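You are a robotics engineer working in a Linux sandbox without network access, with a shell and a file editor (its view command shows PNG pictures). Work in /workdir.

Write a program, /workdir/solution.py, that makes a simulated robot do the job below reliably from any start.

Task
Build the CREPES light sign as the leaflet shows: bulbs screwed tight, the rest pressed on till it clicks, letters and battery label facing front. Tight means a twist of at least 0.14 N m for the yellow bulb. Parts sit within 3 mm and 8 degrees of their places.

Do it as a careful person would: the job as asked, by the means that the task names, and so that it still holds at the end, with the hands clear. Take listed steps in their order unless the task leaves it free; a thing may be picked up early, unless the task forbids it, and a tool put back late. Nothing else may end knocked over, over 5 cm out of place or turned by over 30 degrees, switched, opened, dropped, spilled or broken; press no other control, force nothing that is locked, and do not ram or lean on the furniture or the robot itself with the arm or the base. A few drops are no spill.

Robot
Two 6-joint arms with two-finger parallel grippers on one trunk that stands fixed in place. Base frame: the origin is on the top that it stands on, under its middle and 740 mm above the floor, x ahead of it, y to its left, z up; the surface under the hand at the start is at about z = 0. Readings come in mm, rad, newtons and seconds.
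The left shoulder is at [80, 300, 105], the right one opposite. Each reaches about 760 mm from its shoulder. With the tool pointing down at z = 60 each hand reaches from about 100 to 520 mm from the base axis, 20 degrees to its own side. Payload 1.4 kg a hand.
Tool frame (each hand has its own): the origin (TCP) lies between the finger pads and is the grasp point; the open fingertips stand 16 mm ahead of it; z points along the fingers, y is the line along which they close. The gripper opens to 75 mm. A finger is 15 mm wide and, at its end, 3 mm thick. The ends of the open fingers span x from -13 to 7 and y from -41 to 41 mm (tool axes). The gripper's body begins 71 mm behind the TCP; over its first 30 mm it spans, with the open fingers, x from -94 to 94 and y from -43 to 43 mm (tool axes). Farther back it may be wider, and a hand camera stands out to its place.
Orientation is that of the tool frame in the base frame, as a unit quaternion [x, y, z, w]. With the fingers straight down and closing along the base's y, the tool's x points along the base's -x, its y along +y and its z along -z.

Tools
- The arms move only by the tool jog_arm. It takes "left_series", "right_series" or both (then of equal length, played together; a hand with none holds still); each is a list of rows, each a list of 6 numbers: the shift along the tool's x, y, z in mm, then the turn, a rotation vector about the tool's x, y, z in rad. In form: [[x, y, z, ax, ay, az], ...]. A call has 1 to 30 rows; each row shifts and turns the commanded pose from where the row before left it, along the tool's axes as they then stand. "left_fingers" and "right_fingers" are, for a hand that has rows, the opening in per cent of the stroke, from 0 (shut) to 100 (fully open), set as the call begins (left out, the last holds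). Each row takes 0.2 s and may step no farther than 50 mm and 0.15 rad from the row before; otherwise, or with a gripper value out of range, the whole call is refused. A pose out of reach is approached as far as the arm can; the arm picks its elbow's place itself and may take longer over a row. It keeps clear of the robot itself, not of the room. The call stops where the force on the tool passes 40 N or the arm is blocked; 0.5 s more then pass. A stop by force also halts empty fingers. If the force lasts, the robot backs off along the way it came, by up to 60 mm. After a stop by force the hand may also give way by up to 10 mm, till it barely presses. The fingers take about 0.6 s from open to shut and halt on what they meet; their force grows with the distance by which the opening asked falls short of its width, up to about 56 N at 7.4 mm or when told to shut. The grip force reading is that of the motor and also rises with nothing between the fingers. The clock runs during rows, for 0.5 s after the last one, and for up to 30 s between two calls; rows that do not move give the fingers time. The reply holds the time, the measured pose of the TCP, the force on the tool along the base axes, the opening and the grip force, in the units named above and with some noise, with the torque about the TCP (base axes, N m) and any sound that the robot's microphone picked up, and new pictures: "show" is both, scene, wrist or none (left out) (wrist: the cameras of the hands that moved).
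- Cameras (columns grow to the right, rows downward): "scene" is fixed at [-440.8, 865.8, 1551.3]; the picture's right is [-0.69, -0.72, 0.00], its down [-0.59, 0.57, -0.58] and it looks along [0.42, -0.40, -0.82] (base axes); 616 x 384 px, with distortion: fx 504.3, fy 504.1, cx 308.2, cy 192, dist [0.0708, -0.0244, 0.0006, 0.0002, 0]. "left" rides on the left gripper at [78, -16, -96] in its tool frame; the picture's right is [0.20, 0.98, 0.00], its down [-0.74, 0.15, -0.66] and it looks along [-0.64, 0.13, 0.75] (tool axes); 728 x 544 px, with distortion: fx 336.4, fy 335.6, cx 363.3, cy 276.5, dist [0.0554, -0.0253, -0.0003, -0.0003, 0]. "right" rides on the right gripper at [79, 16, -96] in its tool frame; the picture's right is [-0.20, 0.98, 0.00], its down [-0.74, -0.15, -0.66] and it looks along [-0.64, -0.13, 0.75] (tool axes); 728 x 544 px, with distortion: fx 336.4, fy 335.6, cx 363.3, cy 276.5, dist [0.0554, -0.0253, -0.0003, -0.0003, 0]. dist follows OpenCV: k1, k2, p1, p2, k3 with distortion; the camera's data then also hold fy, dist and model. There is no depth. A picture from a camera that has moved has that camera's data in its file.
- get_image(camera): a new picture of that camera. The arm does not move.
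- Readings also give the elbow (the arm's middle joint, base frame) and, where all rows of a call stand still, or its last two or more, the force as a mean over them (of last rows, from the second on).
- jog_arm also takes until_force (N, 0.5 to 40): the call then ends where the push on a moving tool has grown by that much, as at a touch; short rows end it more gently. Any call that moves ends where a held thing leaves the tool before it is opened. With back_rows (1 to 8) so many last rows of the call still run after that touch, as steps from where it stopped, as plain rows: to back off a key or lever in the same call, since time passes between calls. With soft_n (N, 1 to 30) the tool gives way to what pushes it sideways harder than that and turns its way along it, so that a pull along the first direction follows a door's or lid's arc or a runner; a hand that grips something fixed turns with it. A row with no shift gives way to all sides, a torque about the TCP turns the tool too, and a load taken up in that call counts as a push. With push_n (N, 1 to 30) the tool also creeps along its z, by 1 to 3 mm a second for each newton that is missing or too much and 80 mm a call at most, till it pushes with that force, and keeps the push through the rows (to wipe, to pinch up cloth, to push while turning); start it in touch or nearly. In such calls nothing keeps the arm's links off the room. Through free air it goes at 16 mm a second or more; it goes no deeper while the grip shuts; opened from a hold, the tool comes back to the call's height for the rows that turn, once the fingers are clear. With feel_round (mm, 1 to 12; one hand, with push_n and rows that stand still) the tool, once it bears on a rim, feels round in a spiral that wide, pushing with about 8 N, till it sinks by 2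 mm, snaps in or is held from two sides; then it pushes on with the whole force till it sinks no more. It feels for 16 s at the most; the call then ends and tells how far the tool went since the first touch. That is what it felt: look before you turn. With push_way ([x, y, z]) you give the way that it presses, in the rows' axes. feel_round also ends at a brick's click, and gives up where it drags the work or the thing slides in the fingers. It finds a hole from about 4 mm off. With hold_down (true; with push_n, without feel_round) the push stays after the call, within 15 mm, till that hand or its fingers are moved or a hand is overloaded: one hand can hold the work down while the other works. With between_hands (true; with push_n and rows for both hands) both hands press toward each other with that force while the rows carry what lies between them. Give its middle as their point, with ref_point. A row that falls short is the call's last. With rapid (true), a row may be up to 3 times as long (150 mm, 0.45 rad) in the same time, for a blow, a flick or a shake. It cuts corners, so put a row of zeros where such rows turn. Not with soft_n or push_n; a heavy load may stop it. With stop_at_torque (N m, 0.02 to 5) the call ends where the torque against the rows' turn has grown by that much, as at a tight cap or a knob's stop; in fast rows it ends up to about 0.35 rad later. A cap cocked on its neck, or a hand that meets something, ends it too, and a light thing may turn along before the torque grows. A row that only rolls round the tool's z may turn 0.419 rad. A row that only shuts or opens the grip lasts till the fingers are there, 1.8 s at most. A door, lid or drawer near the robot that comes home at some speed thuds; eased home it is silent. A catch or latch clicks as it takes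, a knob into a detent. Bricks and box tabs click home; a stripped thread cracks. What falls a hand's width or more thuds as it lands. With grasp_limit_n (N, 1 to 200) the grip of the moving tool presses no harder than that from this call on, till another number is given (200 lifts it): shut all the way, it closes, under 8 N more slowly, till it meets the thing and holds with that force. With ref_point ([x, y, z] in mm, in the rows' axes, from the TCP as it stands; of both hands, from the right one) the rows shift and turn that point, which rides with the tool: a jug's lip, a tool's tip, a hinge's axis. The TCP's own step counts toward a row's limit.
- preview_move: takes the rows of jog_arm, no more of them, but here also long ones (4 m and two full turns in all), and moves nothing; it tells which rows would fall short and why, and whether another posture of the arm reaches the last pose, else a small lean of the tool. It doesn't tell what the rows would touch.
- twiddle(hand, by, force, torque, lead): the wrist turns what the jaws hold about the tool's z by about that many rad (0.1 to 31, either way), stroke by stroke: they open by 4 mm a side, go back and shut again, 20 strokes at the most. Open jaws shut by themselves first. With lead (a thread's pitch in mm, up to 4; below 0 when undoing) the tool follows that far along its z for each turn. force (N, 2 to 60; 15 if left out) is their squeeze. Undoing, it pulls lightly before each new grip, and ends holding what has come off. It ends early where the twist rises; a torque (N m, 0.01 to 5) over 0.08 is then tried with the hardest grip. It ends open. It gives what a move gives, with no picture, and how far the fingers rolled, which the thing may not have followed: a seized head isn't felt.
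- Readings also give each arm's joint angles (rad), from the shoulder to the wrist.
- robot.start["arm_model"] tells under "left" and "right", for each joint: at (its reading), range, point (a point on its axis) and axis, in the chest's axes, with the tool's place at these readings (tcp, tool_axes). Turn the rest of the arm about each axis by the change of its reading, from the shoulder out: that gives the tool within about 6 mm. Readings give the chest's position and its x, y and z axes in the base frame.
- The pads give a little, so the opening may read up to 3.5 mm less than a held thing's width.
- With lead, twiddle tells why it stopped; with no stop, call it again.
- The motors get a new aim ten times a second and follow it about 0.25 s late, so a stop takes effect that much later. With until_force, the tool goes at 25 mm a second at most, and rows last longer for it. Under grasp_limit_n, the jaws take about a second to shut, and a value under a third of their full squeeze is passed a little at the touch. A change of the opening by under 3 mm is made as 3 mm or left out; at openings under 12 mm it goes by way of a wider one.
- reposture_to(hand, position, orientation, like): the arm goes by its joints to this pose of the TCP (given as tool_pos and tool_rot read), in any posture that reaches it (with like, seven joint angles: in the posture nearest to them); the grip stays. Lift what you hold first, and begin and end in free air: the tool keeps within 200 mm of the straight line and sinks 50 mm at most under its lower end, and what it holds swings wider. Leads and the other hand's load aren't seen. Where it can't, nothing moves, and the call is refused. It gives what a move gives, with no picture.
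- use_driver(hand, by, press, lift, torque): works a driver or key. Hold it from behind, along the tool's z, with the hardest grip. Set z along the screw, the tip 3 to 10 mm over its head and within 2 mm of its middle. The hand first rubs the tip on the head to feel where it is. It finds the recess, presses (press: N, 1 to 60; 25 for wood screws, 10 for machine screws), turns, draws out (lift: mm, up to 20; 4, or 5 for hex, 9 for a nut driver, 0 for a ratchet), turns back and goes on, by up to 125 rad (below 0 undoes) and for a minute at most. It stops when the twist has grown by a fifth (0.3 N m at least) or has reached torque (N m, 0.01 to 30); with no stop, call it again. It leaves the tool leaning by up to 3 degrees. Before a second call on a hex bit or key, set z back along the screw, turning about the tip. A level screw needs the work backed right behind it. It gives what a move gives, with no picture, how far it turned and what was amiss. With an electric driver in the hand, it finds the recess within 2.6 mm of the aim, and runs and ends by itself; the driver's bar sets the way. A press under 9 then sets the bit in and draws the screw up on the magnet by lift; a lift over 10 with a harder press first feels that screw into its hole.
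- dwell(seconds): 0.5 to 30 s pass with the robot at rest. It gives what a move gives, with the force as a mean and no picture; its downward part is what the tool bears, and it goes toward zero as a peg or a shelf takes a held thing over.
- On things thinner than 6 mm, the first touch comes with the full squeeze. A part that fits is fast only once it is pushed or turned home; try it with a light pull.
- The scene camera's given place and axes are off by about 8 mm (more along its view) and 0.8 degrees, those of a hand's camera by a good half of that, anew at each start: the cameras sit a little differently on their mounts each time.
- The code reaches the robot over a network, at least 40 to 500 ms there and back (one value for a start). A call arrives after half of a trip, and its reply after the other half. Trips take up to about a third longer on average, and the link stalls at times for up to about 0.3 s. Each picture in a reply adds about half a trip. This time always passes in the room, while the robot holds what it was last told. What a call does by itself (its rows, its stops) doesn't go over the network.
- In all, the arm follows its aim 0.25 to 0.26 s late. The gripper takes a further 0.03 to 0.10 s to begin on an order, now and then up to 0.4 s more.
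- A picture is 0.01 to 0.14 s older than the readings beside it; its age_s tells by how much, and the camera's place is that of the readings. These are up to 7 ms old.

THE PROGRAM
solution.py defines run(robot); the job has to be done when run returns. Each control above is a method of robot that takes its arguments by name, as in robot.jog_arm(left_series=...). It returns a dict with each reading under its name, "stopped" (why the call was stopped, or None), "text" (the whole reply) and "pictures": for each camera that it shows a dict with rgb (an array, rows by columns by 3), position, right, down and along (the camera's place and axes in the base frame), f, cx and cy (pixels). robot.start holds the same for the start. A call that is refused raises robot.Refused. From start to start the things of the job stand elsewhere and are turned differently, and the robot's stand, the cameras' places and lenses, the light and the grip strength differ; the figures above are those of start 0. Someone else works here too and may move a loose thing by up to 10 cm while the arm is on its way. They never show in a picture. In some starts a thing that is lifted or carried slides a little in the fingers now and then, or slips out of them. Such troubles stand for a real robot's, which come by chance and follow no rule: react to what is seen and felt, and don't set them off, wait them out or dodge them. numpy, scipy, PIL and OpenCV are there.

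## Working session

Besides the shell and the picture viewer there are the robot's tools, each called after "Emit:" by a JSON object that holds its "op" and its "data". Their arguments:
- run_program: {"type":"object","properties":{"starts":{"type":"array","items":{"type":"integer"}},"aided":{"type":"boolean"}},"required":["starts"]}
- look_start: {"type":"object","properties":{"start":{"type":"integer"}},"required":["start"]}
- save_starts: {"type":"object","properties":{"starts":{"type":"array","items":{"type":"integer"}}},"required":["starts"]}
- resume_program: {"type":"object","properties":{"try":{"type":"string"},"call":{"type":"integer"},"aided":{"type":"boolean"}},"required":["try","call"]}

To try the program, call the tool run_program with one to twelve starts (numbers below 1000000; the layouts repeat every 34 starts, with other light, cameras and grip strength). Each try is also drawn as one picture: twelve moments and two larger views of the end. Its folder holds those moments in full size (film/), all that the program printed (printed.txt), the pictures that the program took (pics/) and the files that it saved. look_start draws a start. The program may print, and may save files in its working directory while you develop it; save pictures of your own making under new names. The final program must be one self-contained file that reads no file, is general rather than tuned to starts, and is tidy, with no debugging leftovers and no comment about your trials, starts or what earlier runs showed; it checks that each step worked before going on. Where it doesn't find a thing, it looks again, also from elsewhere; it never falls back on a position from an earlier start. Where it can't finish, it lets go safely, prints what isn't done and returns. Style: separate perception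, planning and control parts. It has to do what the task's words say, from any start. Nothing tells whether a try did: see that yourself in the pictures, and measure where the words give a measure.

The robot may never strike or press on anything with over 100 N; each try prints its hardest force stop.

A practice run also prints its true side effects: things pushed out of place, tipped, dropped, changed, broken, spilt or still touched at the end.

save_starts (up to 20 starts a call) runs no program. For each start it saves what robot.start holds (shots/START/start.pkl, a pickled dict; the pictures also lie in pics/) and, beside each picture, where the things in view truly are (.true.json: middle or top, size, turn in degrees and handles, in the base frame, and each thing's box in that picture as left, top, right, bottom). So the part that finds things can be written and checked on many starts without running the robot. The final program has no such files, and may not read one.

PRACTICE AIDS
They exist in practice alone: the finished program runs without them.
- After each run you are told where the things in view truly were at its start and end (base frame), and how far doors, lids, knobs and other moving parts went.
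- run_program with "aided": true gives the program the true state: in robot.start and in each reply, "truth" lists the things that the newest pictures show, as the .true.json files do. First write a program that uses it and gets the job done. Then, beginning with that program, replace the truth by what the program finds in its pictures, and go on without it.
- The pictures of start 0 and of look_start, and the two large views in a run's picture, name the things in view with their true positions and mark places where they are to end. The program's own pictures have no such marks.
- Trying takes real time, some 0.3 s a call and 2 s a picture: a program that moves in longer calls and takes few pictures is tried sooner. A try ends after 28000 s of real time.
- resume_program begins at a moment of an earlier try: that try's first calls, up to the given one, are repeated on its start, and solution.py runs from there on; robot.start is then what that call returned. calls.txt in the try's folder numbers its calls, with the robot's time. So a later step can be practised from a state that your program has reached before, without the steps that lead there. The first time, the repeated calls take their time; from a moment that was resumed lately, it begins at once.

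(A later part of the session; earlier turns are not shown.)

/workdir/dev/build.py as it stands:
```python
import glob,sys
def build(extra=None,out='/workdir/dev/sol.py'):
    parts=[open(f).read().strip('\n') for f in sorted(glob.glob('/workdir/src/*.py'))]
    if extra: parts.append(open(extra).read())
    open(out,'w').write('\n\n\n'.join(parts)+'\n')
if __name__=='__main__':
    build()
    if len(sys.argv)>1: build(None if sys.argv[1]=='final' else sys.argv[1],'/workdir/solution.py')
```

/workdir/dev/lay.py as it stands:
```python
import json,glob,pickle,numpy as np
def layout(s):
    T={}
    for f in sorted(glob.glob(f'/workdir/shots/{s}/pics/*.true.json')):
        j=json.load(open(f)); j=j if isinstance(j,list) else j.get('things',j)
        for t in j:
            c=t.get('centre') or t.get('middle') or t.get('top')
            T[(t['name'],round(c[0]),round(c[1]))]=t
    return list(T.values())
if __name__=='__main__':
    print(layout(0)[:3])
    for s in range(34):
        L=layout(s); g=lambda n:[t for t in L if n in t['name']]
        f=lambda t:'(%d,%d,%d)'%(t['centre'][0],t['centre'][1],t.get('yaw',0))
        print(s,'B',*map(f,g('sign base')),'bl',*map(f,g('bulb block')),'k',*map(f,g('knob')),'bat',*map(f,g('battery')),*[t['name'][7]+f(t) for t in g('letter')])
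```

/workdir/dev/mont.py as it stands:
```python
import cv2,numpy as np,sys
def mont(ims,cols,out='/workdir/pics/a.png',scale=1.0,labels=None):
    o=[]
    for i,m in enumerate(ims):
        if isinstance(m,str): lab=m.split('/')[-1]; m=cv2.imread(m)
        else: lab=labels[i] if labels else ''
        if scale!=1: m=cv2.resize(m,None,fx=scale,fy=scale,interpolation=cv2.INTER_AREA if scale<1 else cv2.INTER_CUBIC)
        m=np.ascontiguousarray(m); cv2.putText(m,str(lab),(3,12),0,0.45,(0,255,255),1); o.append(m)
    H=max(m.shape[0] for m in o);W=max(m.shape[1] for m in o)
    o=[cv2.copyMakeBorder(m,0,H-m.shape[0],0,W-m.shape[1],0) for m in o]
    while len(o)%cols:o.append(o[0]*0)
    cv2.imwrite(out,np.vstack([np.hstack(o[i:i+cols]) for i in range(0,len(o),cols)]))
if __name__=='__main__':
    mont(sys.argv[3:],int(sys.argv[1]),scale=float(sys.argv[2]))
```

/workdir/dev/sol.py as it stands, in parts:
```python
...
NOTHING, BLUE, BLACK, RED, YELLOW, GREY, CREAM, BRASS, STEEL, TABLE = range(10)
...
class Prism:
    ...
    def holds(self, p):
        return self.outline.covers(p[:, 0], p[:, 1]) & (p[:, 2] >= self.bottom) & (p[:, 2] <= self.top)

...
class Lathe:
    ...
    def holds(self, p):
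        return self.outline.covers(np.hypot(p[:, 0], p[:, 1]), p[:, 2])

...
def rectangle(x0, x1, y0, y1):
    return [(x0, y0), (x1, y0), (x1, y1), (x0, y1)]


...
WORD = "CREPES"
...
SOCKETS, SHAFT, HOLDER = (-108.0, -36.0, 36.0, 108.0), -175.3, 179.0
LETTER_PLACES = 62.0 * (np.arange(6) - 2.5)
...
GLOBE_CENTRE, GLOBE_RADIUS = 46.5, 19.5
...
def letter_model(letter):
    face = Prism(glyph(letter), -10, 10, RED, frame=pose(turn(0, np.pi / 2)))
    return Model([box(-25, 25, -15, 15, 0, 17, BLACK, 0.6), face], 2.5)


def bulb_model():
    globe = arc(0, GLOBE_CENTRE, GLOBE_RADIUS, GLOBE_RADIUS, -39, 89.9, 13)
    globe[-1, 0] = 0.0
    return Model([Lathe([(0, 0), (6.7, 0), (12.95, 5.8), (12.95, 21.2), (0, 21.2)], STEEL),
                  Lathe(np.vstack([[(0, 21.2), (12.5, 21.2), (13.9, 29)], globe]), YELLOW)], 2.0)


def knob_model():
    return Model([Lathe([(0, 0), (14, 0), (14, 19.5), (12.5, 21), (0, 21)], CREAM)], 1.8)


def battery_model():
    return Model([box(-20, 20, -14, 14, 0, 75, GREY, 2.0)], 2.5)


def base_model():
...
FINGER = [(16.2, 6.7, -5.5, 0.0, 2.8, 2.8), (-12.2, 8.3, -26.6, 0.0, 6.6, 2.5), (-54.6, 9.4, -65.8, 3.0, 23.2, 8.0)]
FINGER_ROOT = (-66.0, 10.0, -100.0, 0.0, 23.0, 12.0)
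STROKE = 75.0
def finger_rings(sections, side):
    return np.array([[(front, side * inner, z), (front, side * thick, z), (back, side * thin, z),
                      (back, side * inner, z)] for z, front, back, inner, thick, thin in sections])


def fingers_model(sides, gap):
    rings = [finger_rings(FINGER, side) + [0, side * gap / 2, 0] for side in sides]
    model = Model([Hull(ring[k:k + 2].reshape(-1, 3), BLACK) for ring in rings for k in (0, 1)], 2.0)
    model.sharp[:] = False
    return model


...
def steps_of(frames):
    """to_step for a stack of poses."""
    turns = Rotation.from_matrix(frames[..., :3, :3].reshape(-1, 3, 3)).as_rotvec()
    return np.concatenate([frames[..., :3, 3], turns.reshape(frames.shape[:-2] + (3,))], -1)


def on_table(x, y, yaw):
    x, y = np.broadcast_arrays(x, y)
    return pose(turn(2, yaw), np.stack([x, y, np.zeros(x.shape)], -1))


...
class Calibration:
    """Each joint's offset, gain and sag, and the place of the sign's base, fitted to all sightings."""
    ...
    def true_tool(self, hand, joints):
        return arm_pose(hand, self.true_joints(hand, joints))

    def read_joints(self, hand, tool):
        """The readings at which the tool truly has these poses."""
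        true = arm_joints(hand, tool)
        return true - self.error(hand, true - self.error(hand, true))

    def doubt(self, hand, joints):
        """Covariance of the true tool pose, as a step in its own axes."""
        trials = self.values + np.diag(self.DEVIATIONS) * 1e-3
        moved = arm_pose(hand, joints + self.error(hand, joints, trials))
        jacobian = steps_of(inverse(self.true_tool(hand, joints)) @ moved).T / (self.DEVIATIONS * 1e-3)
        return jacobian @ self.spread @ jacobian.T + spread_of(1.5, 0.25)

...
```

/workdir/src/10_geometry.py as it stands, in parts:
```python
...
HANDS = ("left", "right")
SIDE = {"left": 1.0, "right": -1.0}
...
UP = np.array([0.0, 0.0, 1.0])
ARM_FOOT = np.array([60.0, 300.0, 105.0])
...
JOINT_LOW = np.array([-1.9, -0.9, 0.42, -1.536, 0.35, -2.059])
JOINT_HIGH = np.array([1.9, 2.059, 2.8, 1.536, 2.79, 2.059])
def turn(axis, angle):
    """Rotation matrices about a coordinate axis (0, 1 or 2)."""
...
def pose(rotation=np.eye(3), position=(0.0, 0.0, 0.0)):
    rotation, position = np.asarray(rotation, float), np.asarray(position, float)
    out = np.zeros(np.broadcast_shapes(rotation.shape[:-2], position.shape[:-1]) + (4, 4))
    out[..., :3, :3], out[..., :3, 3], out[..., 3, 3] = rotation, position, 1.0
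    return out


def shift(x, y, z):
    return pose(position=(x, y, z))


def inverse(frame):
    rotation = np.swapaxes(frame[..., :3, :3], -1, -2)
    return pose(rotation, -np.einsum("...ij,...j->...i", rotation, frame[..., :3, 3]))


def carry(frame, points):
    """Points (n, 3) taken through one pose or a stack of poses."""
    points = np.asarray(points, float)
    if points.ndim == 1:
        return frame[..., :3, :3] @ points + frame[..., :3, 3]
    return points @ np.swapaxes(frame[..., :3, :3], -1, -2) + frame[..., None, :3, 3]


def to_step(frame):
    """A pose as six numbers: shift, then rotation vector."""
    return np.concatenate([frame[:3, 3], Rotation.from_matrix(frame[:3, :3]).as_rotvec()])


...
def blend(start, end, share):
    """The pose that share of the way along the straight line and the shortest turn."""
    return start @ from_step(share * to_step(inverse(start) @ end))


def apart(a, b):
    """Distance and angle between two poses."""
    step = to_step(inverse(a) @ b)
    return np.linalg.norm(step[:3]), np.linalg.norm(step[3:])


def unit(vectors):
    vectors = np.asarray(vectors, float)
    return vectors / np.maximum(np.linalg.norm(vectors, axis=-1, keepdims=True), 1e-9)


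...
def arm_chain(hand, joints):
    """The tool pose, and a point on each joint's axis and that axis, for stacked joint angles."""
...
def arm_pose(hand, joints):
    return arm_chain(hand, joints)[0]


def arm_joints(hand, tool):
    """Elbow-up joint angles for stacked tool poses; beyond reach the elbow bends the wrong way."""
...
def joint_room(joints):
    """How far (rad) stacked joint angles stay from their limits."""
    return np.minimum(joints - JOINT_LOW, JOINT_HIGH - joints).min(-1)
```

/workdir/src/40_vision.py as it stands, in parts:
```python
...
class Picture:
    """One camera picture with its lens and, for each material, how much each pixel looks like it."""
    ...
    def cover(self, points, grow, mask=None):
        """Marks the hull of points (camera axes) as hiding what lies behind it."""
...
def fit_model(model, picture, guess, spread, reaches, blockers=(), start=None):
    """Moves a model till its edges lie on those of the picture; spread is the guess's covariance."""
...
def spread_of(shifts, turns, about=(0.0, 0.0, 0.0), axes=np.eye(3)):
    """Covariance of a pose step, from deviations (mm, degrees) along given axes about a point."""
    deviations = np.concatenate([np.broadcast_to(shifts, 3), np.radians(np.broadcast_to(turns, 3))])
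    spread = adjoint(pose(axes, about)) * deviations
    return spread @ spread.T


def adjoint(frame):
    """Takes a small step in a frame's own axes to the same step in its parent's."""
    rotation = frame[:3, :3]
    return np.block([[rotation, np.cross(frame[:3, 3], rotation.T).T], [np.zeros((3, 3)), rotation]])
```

```bash
cd /workdir; cat > src/55_grips.py <<'EOF'
# ----------------------------------------------------------------------------------------------
# Planning: the hand's shape, and how each kind of part can rest and be gripped
# ----------------------------------------------------------------------------------------------


def lattice(corners, counts):
    """Points that fill a quadrilateral (4 corners) or the faces of a hexahedron (two rings of 4)."""
    corners = np.asarray(corners, float).reshape(-1, 4, 3)
    u, v, w = (axis.ravel()[:, None] for axis in np.meshgrid(*(np.linspace(0, 1, n) for n in counts), indexing="ij"))
    rings = [(1 - v) * ((1 - u) * ring[0] + u * ring[1]) + v * ((1 - u) * ring[3] + u * ring[2]) for ring in corners]
    outside = np.any(np.hstack([u, v, w]) % 1 == 0, 1)
    return ((1 - w) * rings[0] + w * rings[-1])[outside]


def block_corners(x0, x1, y0, y1, z0, z1):
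    return np.array([[(x, y, z) for x, y in rectangle(x0, x1, y0, y1)] for z in (z0, z1)], float)


class HandShape:
    """Points on a gripper, its camera and its arm."""

    CAMERA_PROFILE = [(70, -103), (87, -88), (101, -105), (84, -121)]

    def __init__(self, hand):
        self.hand = hand
        fingers = []
        for side in (-1, 1):
            rings = finger_rings(FINGER + [FINGER_ROOT], side)
            fingers.append(np.vstack([lattice(rings[k:k + 2], counts)
                                      for k, counts in enumerate([(2, 3, 5), (2, 4, 4), (2, 4, 2)])]))
        camera = [[(x, -16 * SIDE[hand] + dy, z) for x, z in self.CAMERA_PROFILE] for dy in (-14, 14)]
        drum = [(-44 + 36 * np.cos(a), 36 * np.sin(a), z) for a in np.arange(8) * np.pi / 4 for z in (-125, -160, -195)]
        body = np.vstack([lattice(block_corners(-96, 14, -43, 43, -101, -69), (5, 4, 2)), lattice(camera, (2, 2, 2)),
                          [(40, -8 * SIDE[hand], -100)], drum])
        self.points = np.vstack(fingers + [body])
        self.spread = np.concatenate([np.full(len(fingers[0]), -0.5), np.full(len(fingers[1]), 0.5), np.zeros(len(body))])
        self.points, keep = np.unique(np.round(np.c_[self.points, self.spread], 1), axis=0, return_index=True)
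        self.points, self.spread = self.points[:, :3], self.spread[keep]
        self.margins = 0.03 * np.linalg.norm(self.points, axis=1)

    def opened(self, gap):
        return self.points + np.multiply.outer(np.multiply.outer(gap, self.spread), [0.0, 1.0, 0.0])

    def forearm(self, joints):
        """Points round the forearm and the wrist, in the room."""
        places = arm_chain(self.hand, joints)[1]
        elbow, knuckle = places[..., 2:3, :], places[..., 3:4, :]
        middles = knuckle + np.array([0.0, 0.25, 0.5, 0.75])[:, None] * (elbow - knuckle)
        around = 42.0 * np.vstack([np.eye(3)[:2], -np.eye(3)])
        return (middles[..., None, :] + around).reshape(middles.shape[:-2] + (-1, 3))


@dataclass
class Grip:
    """A tool pose in a part's own frame; firm grips may press the part home."""
    tool: np.ndarray
    width: float
    cost: float
    firm: bool


def grips_round(skin, closing, point, lead, leans, cost=0.0, firm_within=-1.0):
    """Grips closing along x (0) or y (1) with a point that far ahead of the TCP, leaning from straight down."""
    grips = []
    for lean, flip in product(np.radians(leans), (0.0, np.pi)):
        rotation = turn(closing, lean) @ turn(2, np.pi / 2 * (1 - closing) + flip) @ turn(1, np.pi)
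        tool = pose(rotation, point) @ shift(0, 0, -lead)
        x, y, z = carry(inverse(tool), skin).T
        back = np.interp(-z, [-section[0] for section in FINGER], [section[2] for section in FINGER])
        between, pads = (z < 16) & (x < 8) & (x > back - 1), (z < 15) & (z > -22) & (np.abs(x) < 6.5)
        if pads.sum() < 10 or z.min() < -58:
            continue
        low, high = y[pads].min(), y[pads].max()
        if y[between].min() > low - 1.1 and y[between].max() < high + 1.1:
            firm = abs(lean) <= np.radians(firm_within)
            grips.append(Grip(tool @ shift(0, (low + high) / 2, 0), high - low + 1, cost, firm))
    return grips


def resting(model, rotation):
    """The pose of a model so turned that it touches the table, with its middle over the origin."""
    middle = rotation @ model.middle
    return pose(rotation, [-middle[0], -middle[1], -(model.points @ rotation[2] - model.radius[:, 0]).min()])


@dataclass
class Kind:
    """A kind of part. Its first rests are the usual ones; a round one looks alike after any spin about z."""
    name: str
    model: Model
    colour: int
    rests: list
    grips: list
    squeeze: float
    round: bool = False
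    skin: np.ndarray = field(init=False)
    shell: np.ndarray = field(init=False)

    def __post_init__(self):
        self.rests = [resting(self.model, rotation) for rotation in self.rests]
        self.skin, self.shell = self.model.skin(2), self.model.skin(9)


QUARTER = np.pi / 2
STAND_UP_LEANS = np.array([-120, -105, -90, -80, -70, -65, -60, -55, -50, -40, -25, -10])


def letter_kind(letter):
    model = letter_model(letter)
    skin, lying = model.skin(1), QUARTER + np.arctan2(5, 70)
    height = {"C": 72, "E": 78, "P": 67, "R": 67, "S": 72}[letter]
    grips = grips_round(skin, 0, (0, 0, height), 10, np.concatenate([STAND_UP_LEANS, -STAND_UP_LEANS]), 0.1)
    grips += grips_round(skin, 0, (0, 0, 8.5), 7, np.outer([-1, 1], np.arange(60, 141, 10)).ravel(), 0.1)
    grips += grips_round(skin, 1, (0, 0, 81), -6, np.arange(-50, 51, 7.1), 0.0, 45)
    grips += grips_round(skin, 1, (0, 0, 75), 0, [-110, -90, -70, -60, 60, 70, 90, 110], 0.2)
    rests = [turn(0, lying), np.eye(3), turn(0, -lying), turn(1, -QUARTER), turn(1, QUARTER)]
    return Kind(letter, model, RED, rests, grips, 45.0)


def battery_kind():
    model = battery_model()
    skin, grips = model.skin(1), []
    for height, upright in ((64, 0), (11, 180)):
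        grips += grips_round(skin, 0, (0, 0, height), 6, upright + np.concatenate([STAND_UP_LEANS, -STAND_UP_LEANS]), 0.1)
        for closing in (0, 1):
            grips += grips_round(skin, closing, (0, 0, height), 0, upright + np.arange(-40, 41, 8), 0.0, 45)
        grips += grips_round(skin, 1, (0, 0, height), 0, upright + np.array([-110, -90, -70, -60, 60, 70, 90, 110]), 0.2)
    rests = [turn(0, QUARTER), np.eye(3), turn(1, QUARTER), turn(0, -QUARTER), turn(0, np.pi), turn(1, -QUARTER)]
    return Kind("battery", model, GREY, rests, grips, 45.0)


def knob_kind():
    model = knob_model()
    grips = grips_round(model.skin(1), 1, (0, 0, 12), 8, np.arange(-48, 49, 8), 0.0, 45)
    grips += grips_round(model.skin(1), 1, (0, 0, 10.5), 8, np.outer([-1, 1], np.arange(56, 181, 12)).ravel(), 0.2)
    return Kind("knob", model, CREAM, [np.eye(3), turn(1, QUARTER)], grips, 40.0, True)


def bulb_kind():
    model = bulb_model()
    grips = grips_round(model.skin(1), 1, (0, 0, GLOBE_CENTRE), 3, np.arange(-64, 65, 8), 0.0, 90)
    return Kind("bulb", model, YELLOW, [np.eye(3), turn(1, QUARTER - 0.16)], grips, 20.0, True)
EOF
cat > src/60_space.py <<'EOF'
# ----------------------------------------------------------------------------------------------
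# Planning: free space and the ways through it
# ----------------------------------------------------------------------------------------------

MAP_CELL, MAP_CORNER, MAP_SHAPE = 2.5, np.array([-200.0, -800.0]), (480, 640)
LEAST_ROOM, LEAST_CLEARANCE = 0.03, 2.5


def map_cells(points):
    cells = ((points[..., :2] - MAP_CORNER) / MAP_CELL).astype(np.int32)
    return cells[..., 0].clip(0, MAP_SHAPE[0] - 1), cells[..., 1].clip(0, MAP_SHAPE[1] - 1)


def disc(radius):
    return np.uint8(np.hypot(*np.mgrid[-radius:radius + 1, -radius:radius + 1]) <= radius + 0.4)


def stamp_column(heights, x, y, radius, top):
    mark = np.zeros(MAP_SHAPE, np.uint8)
    row, col = map_cells(np.array([x, y]))
    cv2.circle(mark, (int(col), int(row)), int(radius / MAP_CELL), 1, -1)
    np.maximum(heights, mark * np.int16(top), out=heights)


def stamp_points(heights, points):
    np.maximum.at(heights, map_cells(points), points[:, 2].astype(np.int16) + 1)


class Terrain:
    """The heights of all that stands on the table, widened in steps to tell how clear a point is."""

    STEPS = np.array([0, 1, 2, 3, 5, 7, 10])

    def __init__(self, heights):
        self.heights = np.stack([cv2.dilate(heights, disc(step)) for step in self.STEPS], -1)
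        self.heights[self.heights == 0] = -100

    def clearance(self, points, margins=0.0):
        """The least clearance (mm, up to 25) of each set of points; the table top counts three times as far."""
        over = points[..., 2:].astype(np.float32) - self.heights[map_cells(points)]
        beside = np.minimum(over, (self.STEPS * MAP_CELL).astype(np.float32)).max(-1)
        return np.minimum(beside - margins, 3 * (points[..., 2] - margins)).min(-1)


class Reach:
    """What one arm can do in a given terrain; joints are readings, poses are true."""

    def __init__(self, shape, calibration, terrain):
        self.hand, self.shape, self.calibration, self.terrain = shape.hand, shape, calibration, terrain

    def joints(self, tools):
        return self.calibration.read_joints(self.hand, tools)

    def room(self, tools):
        return joint_room(self.joints(tools))

    def hand_clearance(self, tools, gaps):
        return self.terrain.clearance(carry(tools, self.shape.opened(gaps)), self.shape.margins)

    def clearance(self, joints, gap, load=None):
        """Of the hand, the forearm and the points (tool frame) of what it holds."""
        tools = self.calibration.true_tool(self.hand, joints)
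        least = np.minimum(self.hand_clearance(tools, gap), self.terrain.clearance(self.shape.forearm(joints)))
        if load is not None:
            points = carry(tools, load)
            least = np.minimum(least, np.minimum(self.terrain.clearance(points), points[..., 2].min(-1) - 3.0))
        return least

    def eased(self, tool):
        """The pose, leant outward about the TCP as far as the wrist needs it."""
        for _ in range(12):
            joints = self.joints(tool)
            excess = joints[3] - JOINT_HIGH[3] + 0.02
            if excess <= 0:
                break
            axis = arm_chain(self.hand, joints)[2][3]
            tool = pose(Rotation.from_rotvec(-axis * (0.5 * excess + 0.004)).as_matrix() @ tool[:3, :3], tool[:3, 3])
        return tool

    def raised(self, joints, rise, draw_in=0.0):
        tool = arm_pose(self.hand, joints)
        inward = unit((ARM_FOOT * [1, SIDE[self.hand], 1] - tool[:3, 3]) * [1, 1, 0])
        moved = arm_joints(self.hand, shift(*(rise * UP + draw_in * inward)) @ tool)
        moved[[0, 4, 5]] = joints[[0, 4, 5]]
        return np.clip(moved, JOINT_LOW + 0.02, JOINT_HIGH - 0.02)

    def route(self, start, end, gap, load=None):
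        """Joint angles, closely spaced, along a free way from start to end; None if none is found."""
        heights = [arm_pose(self.hand, joints)[2, 3] for joints in (start, end)]
        ways = [[start, end]]
        for draw_in, rise in product((0.0, 90.0), (0.0, 35.0, 70.0, 110.0, 160.0, 230.0)):
            tops = [self.raised(joints, max(heights) + rise - height, draw_in) for joints, height in zip((start, end), heights)]
            ways.append([start, *tops, end])
        for rise, share in product((60.0, 130.0), (0.0, 1.0)):
            first, last = self.raised(start, rise), self.raised(end, rise)
            high = self.raised((first + last) / 2, 80.0, 80.0)
            ways.append([start, first, np.where(np.arange(6) < 4, high, last * share + first * (1 - share)), last, end])
        best, best_spare = None, -np.inf
        for corners in ways:
            path = np.vstack([np.linspace(a, b, 2 + int(np.abs(b - a).max() / 0.025))[1:]
                              for a, b in zip(corners, corners[1:])])
            path = np.vstack([start, path])
            clear = self.clearance(path, gap, load)
            places = arm_pose(self.hand, path)[:, :3, 3]
            gone = np.concatenate([[0.0], np.cumsum(np.linalg.norm(np.diff(places, axis=0), axis=1))])
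            wanted = np.minimum(17.0, np.minimum(clear[0] + 0.12 * gone, clear[-1] + 0.12 * (gone[-1] - gone)) - 2.0)
            spare = np.min(clear - wanted)
            if spare >= 0:
                return path
            if spare > best_spare and clear.min() >= min(LEAST_CLEARANCE, clear[0] - 1.0, clear[-1] - 1.0):
                best, best_spare = path, spare
        return best
EOF
cat > src/65_transfers.py <<'EOF'
# ----------------------------------------------------------------------------------------------
# Planning: chains of transfers that bring a part to its seat
# ----------------------------------------------------------------------------------------------

SPINS = pose(turn(2, np.arange(24) * np.pi / 12))
BACK_OFF = 42.0


def opening_for(width):
    return np.minimum(width + 22.0, STROKE)


@dataclass
class Transfer:
    """One hand takes the part from one pose and leaves it in another; remaining counts the transfers after it."""
    hand: str
    grip: Grip
    source: np.ndarray
    target: np.ndarray
    remaining: int


@dataclass
class Station:
    """Poses in which a part may be left, how far it must go straight up there, and what using it costs."""
    poses: np.ndarray
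    lift: float
    cost: float = 0.0


class TransferPlanner:
    """The cheapest chain from the first station to the last; clearances are checked only as they are needed."""

    def __init__(self, kind, reaches, stations, shunned=()):
        self.kind, self.reaches = kind, reaches
        self.poses = np.concatenate([station.poses for station in stations])
        sizes = [len(station.poses) for station in stations]
        self.station = np.repeat(np.arange(len(stations)), sizes)
        self.lift = np.repeat([station.lift for station in stations], sizes)
        self.fee = np.repeat([station.cost for station in stations], sizes)
        self.first, self.last = self.station == 0, self.station == len(stations) - 1
        self.tools = np.array([grip.tool for grip in kind.grips])
        self.gaps = opening_for(np.array([grip.width for grip in kind.grips]))
        self.costs = np.stack([self._reach_costs(reaches[hand]) for hand in HANDS], 1)
        lean = np.arccos(np.clip(-self.tools[:, 2, 2], -1, 1))
        self.costs[self.last] += np.where([grip.firm for grip in kind.grips], 2.5 * lean ** 2, np.inf)
        for hand, grip in shunned:
            self.costs[self.first, HANDS.index(hand)] += [1.2 * (other is grip) for other in kind.grips]
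        self.checked = np.zeros(self.costs.shape[:2], bool)

    def _reach_costs(self, reach):
        costs = np.full((len(self.poses), len(self.tools)), np.inf)
        tools = self.poses[:, None] @ self.tools
        foot = ARM_FOOT[:2] * [1, SIDE[reach.hand]]
        likely = (tools[..., 2, 2] < -0.25) & (np.linalg.norm(tools[..., :2, 3] - foot, axis=-1) < 770)
        likely[likely] = joint_room(arm_joints(reach.hand, tools[likely])) > -0.15
        lifted = tools[likely]
        lifted[:, 2, 3] += np.broadcast_to(self.lift[:, None], likely.shape)[likely]
        room = np.minimum(reach.room(tools[likely]), reach.room(lifted))
        least = np.where(self.first | self.last, LEAST_ROOM, 0.08)[np.nonzero(likely)[0]]
        costs[likely] = np.where(room > least, 12 * np.maximum(0.2 - room, 0) ** 2, np.inf)
        return costs + [grip.cost for grip in self.kind.grips]

    def _check(self, index, side):
        """Adds the cost of nearness to obstacles for all grips of one hand at one pose."""
        reach, costs = self.reaches[HANDS[side]], self.costs[index, side]
        open_ = np.flatnonzero(np.isfinite(costs))
        tools = self.poses[index] @ self.tools[open_]
        clear = np.min([reach.hand_clearance(tools @ shift(0, 0, -back), self.gaps[open_]) for back in (0, 20, BACK_OFF)], 0)
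        least = LEAST_CLEARANCE if self.first[index] or self.last[index] else 5.0
        costs[open_] += np.where(clear > least, 0.005 * np.maximum(14 - clear, 0) ** 2, np.inf)
        self.checked[index, side] = True

    def _cheapest(self):
        """(source, side, grip, target) of each transfer in the cheapest chain, as far as is known."""
        costs = self.costs.reshape(len(self.poses), -1)
        arrived, rounds, best = np.where(self.first, 0.0, np.inf), [], (np.inf, 0, 0)
        for count in range(1, 6):
            if count >= best[0]:
                break
            taking = arrived[:, None] + costs
            sources = taking.argmin(0)
            leaving = taking.min(0) + costs
            columns, arrived = leaving.argmin(1), leaving.min(1) + 1.0 + self.fee
            origins = np.arange(len(arrived))
            goal = np.flatnonzero(self.last)[arrived[self.last].argmin()]
            best = min(best, (arrived[goal], count, goal))
            if self.kind.round:
                order = np.lexsort((arrived, self.station))
                origins = order[np.searchsorted(self.station[order], self.station)]
            arrived = np.where(self.first | self.last, np.inf, arrived[origins])
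            rounds.append((sources, columns, origins))
        chain, target = [], best[2]
        for number in reversed(range(best[1] if np.isfinite(best[0]) else 0)):
            sources, columns, _ = rounds[number]
            source = sources[columns[target]]
            chain.insert(0, (source, *divmod(columns[target], len(self.tools)), target))
            target = rounds[number - 1][2][source]
        return chain

    def can_take(self):
        return bool(np.isfinite(self.costs[self.first]).any())

    def plan(self):
        for index, side in product(np.flatnonzero(self.first | self.last), (0, 1)):
            self._check(index, side)
        while True:
            chain = self._cheapest()
            doubtful = {(index, side) for source, side, _, target in chain for index in (source, target)
                        if not self.checked[index, side]}
            if not doubtful:
                return [Transfer(HANDS[side], self.kind.grips[grip], self.poses[source], self.poses[target],
                                 len(chain) - 1 - number) for number, (source, side, grip, target) in enumerate(chain)]
            for index, side in doubtful:
                for other in np.flatnonzero((self.station == self.station[index]) & ~self.checked[:, side]):
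                    self._check(other, side)
EOF
python3 - <<'EOF'
s=open('/workdir/src/10_geometry.py').read()
s=s.replace('''"""Points (n, 3) taken through one pose or a stack of poses."""''','''"""Points (..., n, 3) or one point, taken through one pose or a stack of poses."""''')
open('/workdir/src/10_geometry.py','w').write(s)
EOF
cat > dev/p1.py <<'EOF'
from u import *
from lay import layout
t=time.time();K={k:letter_kind(k) for k in 'CREPS'};K.update(battery=battery_kind(),knob=knob_kind(),bulb=bulb_kind());BM=base_model();BS=BM.skin(2)
SH={h:HandShape(h) for h in HANDS}
def truth_things(L):
    out=[]
    for t in L:
        n=t['name'];c=t['centre'];y=np.radians(t['yaw'])
        if 'letter' in n: k=K[n[7].upper()]
        elif 'battery' in n: k=K['battery']
        elif 'knob' in n: k=K['knob']
        elif 'yellow' in n: out.append([K['bulb'],shift(c[0],c[1],4)]);continue
        else: continue
        out.append([k,on_table(c[0],c[1],y)@k.rests[0]])
    return out
def static(L):
    H=np.zeros(MAP_SHAPE,np.int16);stamp_column(H,0,0,48,600)
    for s in(-1,1): stamp_column(H,60,300*s,65,150)
    for t in L:
        c=t['centre'];T=on_table(c[0],c[1],np.radians(t['yaw']));sz=np.array(t['size'])
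        if 'sign base' in t['name']: B=T;stamp_points(H,carry(T,BS))
        elif any(w in t['name'] for w in('leaflet','jar','sugar','bulb block')):
            g=np.mgrid[-.5:.5:300j,-.5:.5:150j].reshape(2,-1).T;z=np.ones(len(g))
            if 'leaflet' in t['name']: z=np.clip((g[:,1]+.5)*1.8,0.02,1)
            stamp_points(H,carry(T,np.c_[g,z]*sz))
    return H,B
def spots(H,n=26):
    D=ndimage.distance_transform_edt(H==0)*MAP_CELL
    P=np.mgrid[120:640:20,-580:581:20].reshape(2,-1).T.astype(float);d=D[map_cells(P)];out=[]
    r=np.min([np.linalg.norm(P-[60,s*300],axis=1) for s in(-1,1)],0);sc=np.where((d>48)&(r>170)&(r<570),np.minimum(d,130),-1.)
    while len(out)<n and sc.max()>0:
        k=sc.argmax();out.append((P[k],d[k]));sc[np.linalg.norm(P-P[k],axis=1)<70]=-1
    return out
def plan(kind,T,goal,H,lift,extra=None):
    C=Calibration();ter=Terrain(H);R={h:Reach(SH[h],C,ter) for h in HANDS}
    st=[Station(T@SPINS if kind.round else T[None],25 if kind.name=='bulb' else 12)]
    if extra is None:
      for p,d in spots(H):
        for rest in kind.rests[:1 if kind.round else 2]+(kind.rests[3:5] if kind.name=='battery' else []):
            if d>62 or rest[2,2]**2>.9: st.append(Station(shift(*p,0)@SPINS@rest,12,0.002*max(0,110-d)))
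    else: st+=[Station(e@SPINS,25) for e in extra]
    st.append(Station(goal@SPINS if kind.round else goal[None],lift))
    P=TransferPlanner(kind,R,st);ch=P.plan()
    if not ch: return 'X'+('' if P.can_take() else 't')+('' if np.isfinite(P.costs[P.last]).any() else 'g')
    return ''.join(c.hand[0] for c in ch)+'%d'%round(np.degrees(np.arccos(-ch[-1].grip.tool[2,2].clip(-1,1))))
if __name__=='__main__':
  print(time.time()-t,{k:len(v.grips) for k,v in K.items()},len(SH['left'].points))
  for s in map(int,sys.argv[1:]) if sys.argv[1:] else range(34):
    L=layout(s);H0,B=static(L);th=truth_things(L);res=[];t=time.time()
    socks=sorted([B@shift(x,-40,40) for x in SOCKETS],key=lambda T:-np.linalg.norm(T[:2,3]-[60,-300]))
    goals=[('bulb',g,20) for g in socks]+[('knob',B@shift(SHAFT,-40,33.5),20),('battery',B@shift(HOLDER,-40,31),28)]+[(k,B@shift(x,45,62),18) for k,x in zip(WORD,LETTER_PLACES)]
    done=set()
    for n,(name,g,lift) in enumerate(goals):
        c=[i for i,x in enumerate(th) if x[0].name==name and i not in done];i=min(c,key=lambda i:th[i][1][0,3]);done.add(i)
        H=H0.copy()
        for j,(k,T) in enumerate(th):
            if j!=i: stamp_points(H,carry(T,k.skin))
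        res.append(name[0]+':'+plan(th[i][0],th[i][1],g,H,lift,socks[n+1:] if name=='bulb' else None));th[i][1]=g
    print(s,*res,'%.0fs'%(time.time()-t),flush=True)
EOF
python3 dev/p1.py 0 1 2 13
```

```text
0.7019009590148926 {'C': 122, 'R': 126, 'E': 126, 'P': 126, 'S': 126, 'battery': 216, 'knob': 70, 'bulb': 34} 205
0 b:r8 b:r0 b:r8 b:r8 k:r8 b:rr0 C:ll7 R:ll7 E:ll7 P:Xt E:ll14 S:lrr7 7s
1 b:r24 b:r16 b:r8 b:r8 k:r24 b:rr0 C:ll22 R:lll22 E:lr42 P:Xtg E:Xtg S:Xg 7s
2 b:ll0 b:l32 b:rl0 b:r40 k:l0 b:ll16 C:lll7 R:lll7 E:lll7 P:Xt E:Xt S:lll22 15s
13 b:r24 b:r8 b:r0 b:r0 k:rl0 b:rr0 C:ll14 R:ll14 E:lll14 P:llr21 E:llr21 S:rr14 11s
```

```bash
cd /workdir; (OMP_NUM_THREADS=1 python3 dev/p1.py > /tmp/p1.txt 2>&1 &) ; cat > src/70_rig.py <<'EOF'
# ----------------------------------------------------------------------------------------------
# Control: the arms
# ----------------------------------------------------------------------------------------------

MOST_ROWS = 30
FAST, STEADY, SLOW = (46.0, 0.14), (22.0, 0.07), (8.0, 0.03)


class Setback(Exception):
    """A step did not go as planned; the caller looks again and plans anew."""


def paced(poses, pace, gentle_ends=False):
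    """Row ends along a stack of poses (the first left out), at most a pace (mm, rad) apart."""
    steps = steps_of(inverse(poses[:-1]) @ poses[1:])
    lengths = np.maximum(np.linalg.norm(steps[:, :3], axis=1) / pace[0], np.linalg.norm(steps[:, 3:], axis=1) / pace[1])
    marks = np.concatenate([[0.0], np.cumsum(lengths + 1e-9)])
    sizes = np.ones(int(np.ceil(marks[-1])))
    if gentle_ends:
        sizes = np.concatenate([[0.4], sizes, [0.4]])
    ends = []
    for mark in np.cumsum(sizes) / sizes.sum() * marks[-1]:
        k = min(np.searchsorted(marks, mark), len(poses) - 1) - 1
        ends.append(blend(poses[k], poses[k + 1], (mark - marks[k]) / (marks[k + 1] - marks[k])))
    return ends


class Arm:
    """One arm: its readings, its true pose, and moves given as true poses."""

    def __init__(self, rig, hand):
        self.rig, self.hand, self.calibration = rig, hand, rig.calibration
        self.shape = HandShape(hand)
        self.aim = self.reading
        self.mount = None

    def value(self, name):
        return self.rig.reply[f"{self.hand}_{name}"]

    @property
    def reading(self):
        return pose(Rotation.from_quat(self.value("tool_rot")).as_matrix(), self.value("tool_pos"))

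    @property
    def joints(self):
        return arm_joints(self.hand, self.reading)

    @property
    def tool(self):
        return self.calibration.true_tool(self.hand, self.joints)

    @property
    def gap(self):
        return self.value("finger_gap")

    def as_read(self, tool):
        return arm_pose(self.hand, self.calibration.read_joints(self.hand, tool))

    def line(self, start, end, pace):
        """Row ends for a straight move between true poses."""
        return paced(np.array([self.as_read(start), self.as_read(end)]), pace)

    def way(self, joints, pace=FAST):
        """Row ends for a route given in joint angles."""
        return paced(arm_pose(self.hand, joints), pace, gentle_ends=True)

    def rows(self, ends):
        """The rows that lead from the present aim through these poses."""
        rows = []
        for start, end in zip([self.aim] + ends, ends):
            stops = [start] + paced(np.array([start, end]), (49.0, 0.148))
            rows += [to_step(inverse(a) @ b).round(5).tolist() for a, b in zip(stops, stops[1:])]
        return rows

    def jog(self, ends, gap=None, look=False, **options):
        """Runs through row ends (as read); returns why it was stopped, or None."""
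        rows = self.rows(ends)
        if gap is not None:
            options[f"{self.hand}_fingers"] = float(np.clip(100 * gap / STROKE, 0, 100))
        for chunk in np.array_split(np.arange(len(rows)), -(-len(rows) // MOST_ROWS)):
            if look and chunk[-1] == len(rows) - 1:
                options["show"] = "wrist"
            reply = self.rig.call("jog_arm", **{f"{self.hand}_series": [rows[k] for k in chunk]}, **options)
            if reply["stopped"]:
                break
        guided = {"push_n", "soft_n"} & set(options)
        self.aim = self.reading if reply["stopped"] or guided else ends[-1]
        return reply["stopped"]

    def grip(self, gap, **options):
        return self.jog([self.aim], gap, **options)

    def correct(self, tool, pace=SLOW, **options):
        """Moves the aim by as much as the tool is off a true pose."""
        return self.jog(paced(np.array([self.aim, self.aim @ inverse(self.reading) @ self.as_read(tool)]), pace), **options)


class Rig:
    """The robot: its two arms, its last reply and what is known of its errors."""

    def __init__(self, robot):
        self.robot, self.reply = robot, robot.start
        self.calibration = Calibration()
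        self.arms = {hand: Arm(self, hand) for hand in HANDS}

    def call(self, name, **arguments):
        self.reply = getattr(self.robot, name)(**arguments)
        return self.reply

    def shot(self, hand):
        """A hand's picture: that of the last reply if it has one, else a new one."""
        if hand not in (self.reply.get("pictures") or {}):
            self.arms[hand].jog([self.arms[hand].aim], look=True)
        return self.reply["pictures"][hand]
EOF
cat > src/75_eyes.py <<'EOF'
# ----------------------------------------------------------------------------------------------
# Perception with the hands' cameras
# ----------------------------------------------------------------------------------------------

BODY_ROW = 435


class Eyes:
    """Takes pictures with the true camera poses and measures things in them."""

    def __init__(self, rig):
        self.rig, self.calibration = rig, rig.calibration
        self.base = base_model()
        self.fingers = {side: fingers_model([side], 0.0) for side in (-1, 1)}

    def find_mount(self, arm):
        """Finds the camera's true place on the gripper from the outline of the open fingers."""
        picture = Picture(self.rig.shot(arm.hand))
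        picture.hidden[BODY_ROW:] = 1
        guess, model = inverse(picture.given) @ arm.reading, fingers_model((-1, 1), arm.gap)
        spread = spread_of(4.0, 0.3, inverse(guess)[:3, 3])
        starts = [shift(x, y, 0) @ guess for x, y in ((0, 0), (5, 0), (-5, 0), (0, 5), (0, -5))]
        fit = max((fit_model(model, picture, guess, spread, [16, 10, 6, 3, 1.5], start=start) for start in starts),
                  key=lambda fit: fit.support)
        if arm.mount is None or fit.support > arm.mount_support:
            arm.mount, arm.mount_support = inverse(fit.seen_from), fit.support

    def picture(self, arm):
        picture = Picture(self.rig.shot(arm.hand))
        picture.arm, picture.joints, picture.gap = arm, arm.joints, arm.gap
        picture.hidden[BODY_ROW:] = 1
        picture.body = picture.hidden.copy()
        for side in (-1, 1):
            rings = finger_rings(FINGER + [FINGER_ROOT], side) + [0, side * arm.gap / 2, 0]
            for k in range(len(rings) - 1):
                picture.cover(carry(inverse(arm.mount), rings[k:k + 2].reshape(-1, 3)), 4)
        return self.placed(picture)

    def placed(self, picture):
        picture.tool = self.calibration.true_tool(picture.arm.hand, picture.joints)
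        picture.camera = picture.tool @ picture.arm.mount
        return picture

    def measure(self, picture, model, guess, spread, reaches, others=()):
        """Fits a model that stands in the room; others are (model, pose) that may hide it."""
        into = inverse(picture.camera)
        lever = adjoint(inverse(guess) @ picture.tool)
        spread = spread + lever @ self.calibration.doubt(picture.arm.hand, picture.joints) @ lever.T
        return fit_model(model, picture, into @ guess, spread, reaches, [(other, into @ at) for other, at in others])

    def learn(self, picture, fit, expected=None):
        self.calibration.learn(picture.arm.hand, picture.joints, picture.arm.mount, fit, expected)
        self.placed(picture)

    def measure_held(self, picture, model, guess, spread, reaches, start=None):
        """Fits a model between the fingers; guess and start are in the tool frame."""
        into = inverse(picture.arm.mount)
        fingers = [(self.fingers[side], into @ shift(0, side * picture.gap / 2, 0)) for side in (-1, 1)]
        hidden, picture.hidden = picture.hidden, picture.body
        fit = fit_model(model, picture, into @ guess, spread, reaches, fingers, None if start is None else into @ start)
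        picture.hidden = hidden
        return fit
EOF
sed -i 's/        self.mount = None/        self.mount, self.mount_support = None, 0.0/' src/70_rig.py; sleep 200; cat /tmp/p1.txt
```

```text
0.7404265403747559 {'C': 122, 'R': 126, 'E': 126, 'P': 126, 'S': 126, 'battery': 216, 'knob': 70, 'bulb': 34} 205
0 b:r8 b:r0 b:r8 b:r8 k:r8 b:rr0 C:ll7 R:ll7 E:ll7 P:Xt E:ll14 S:lrr7 8s
1 b:r24 b:r16 b:r8 b:r8 k:r24 b:rr0 C:ll22 R:lll22 E:lr42 P:Xtg E:Xtg S:Xg 8s
2 b:ll0 b:l32 b:rl0 b:r40 k:l0 b:ll16 C:lll7 R:lll7 E:lll7 P:Xt E:Xt S:lll22 15s
3 b:r8 b:r0 b:r0 b:r0 k:r24 b:Xt C:lrr35 R:lrr21 E:lrr14 P:lrr7 E:lr7 S:lr7 13s
4 b:r0 b:r0 b:r0 b:r0 k:r32 b:Xt C:ll36 R:ll43 E:llr14 P:llr14 E:lr28 S:Xg 9s
5 b:r16 b:r8 b:r0 b:r0 k:l8 b:rr0 C:lll14 R:lll7 E:ll29 P:Xt E:lr14 S:llr14 11s
6 b:r8 b:r0 b:r0 b:r0 k:r0 b:rr32 C:lrr7 R:lr7 E:lrr14 P:Xt E:lr22 S:lr36 9s
Traceback (most recent call last):
  File "/workdir/dev/p1.py", line 54, in <module>
    c=[i for i,x in enumerate(th) if x[0].name==name and i not in done];i=min(c,key=lambda i:th[i][1][0,3]);done.add(i)
                                                                          ~~~^^^^^^^^^^^^^^^^^^^^^^^^^^^^^^
ValueError: min() iterable argument is empty
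```

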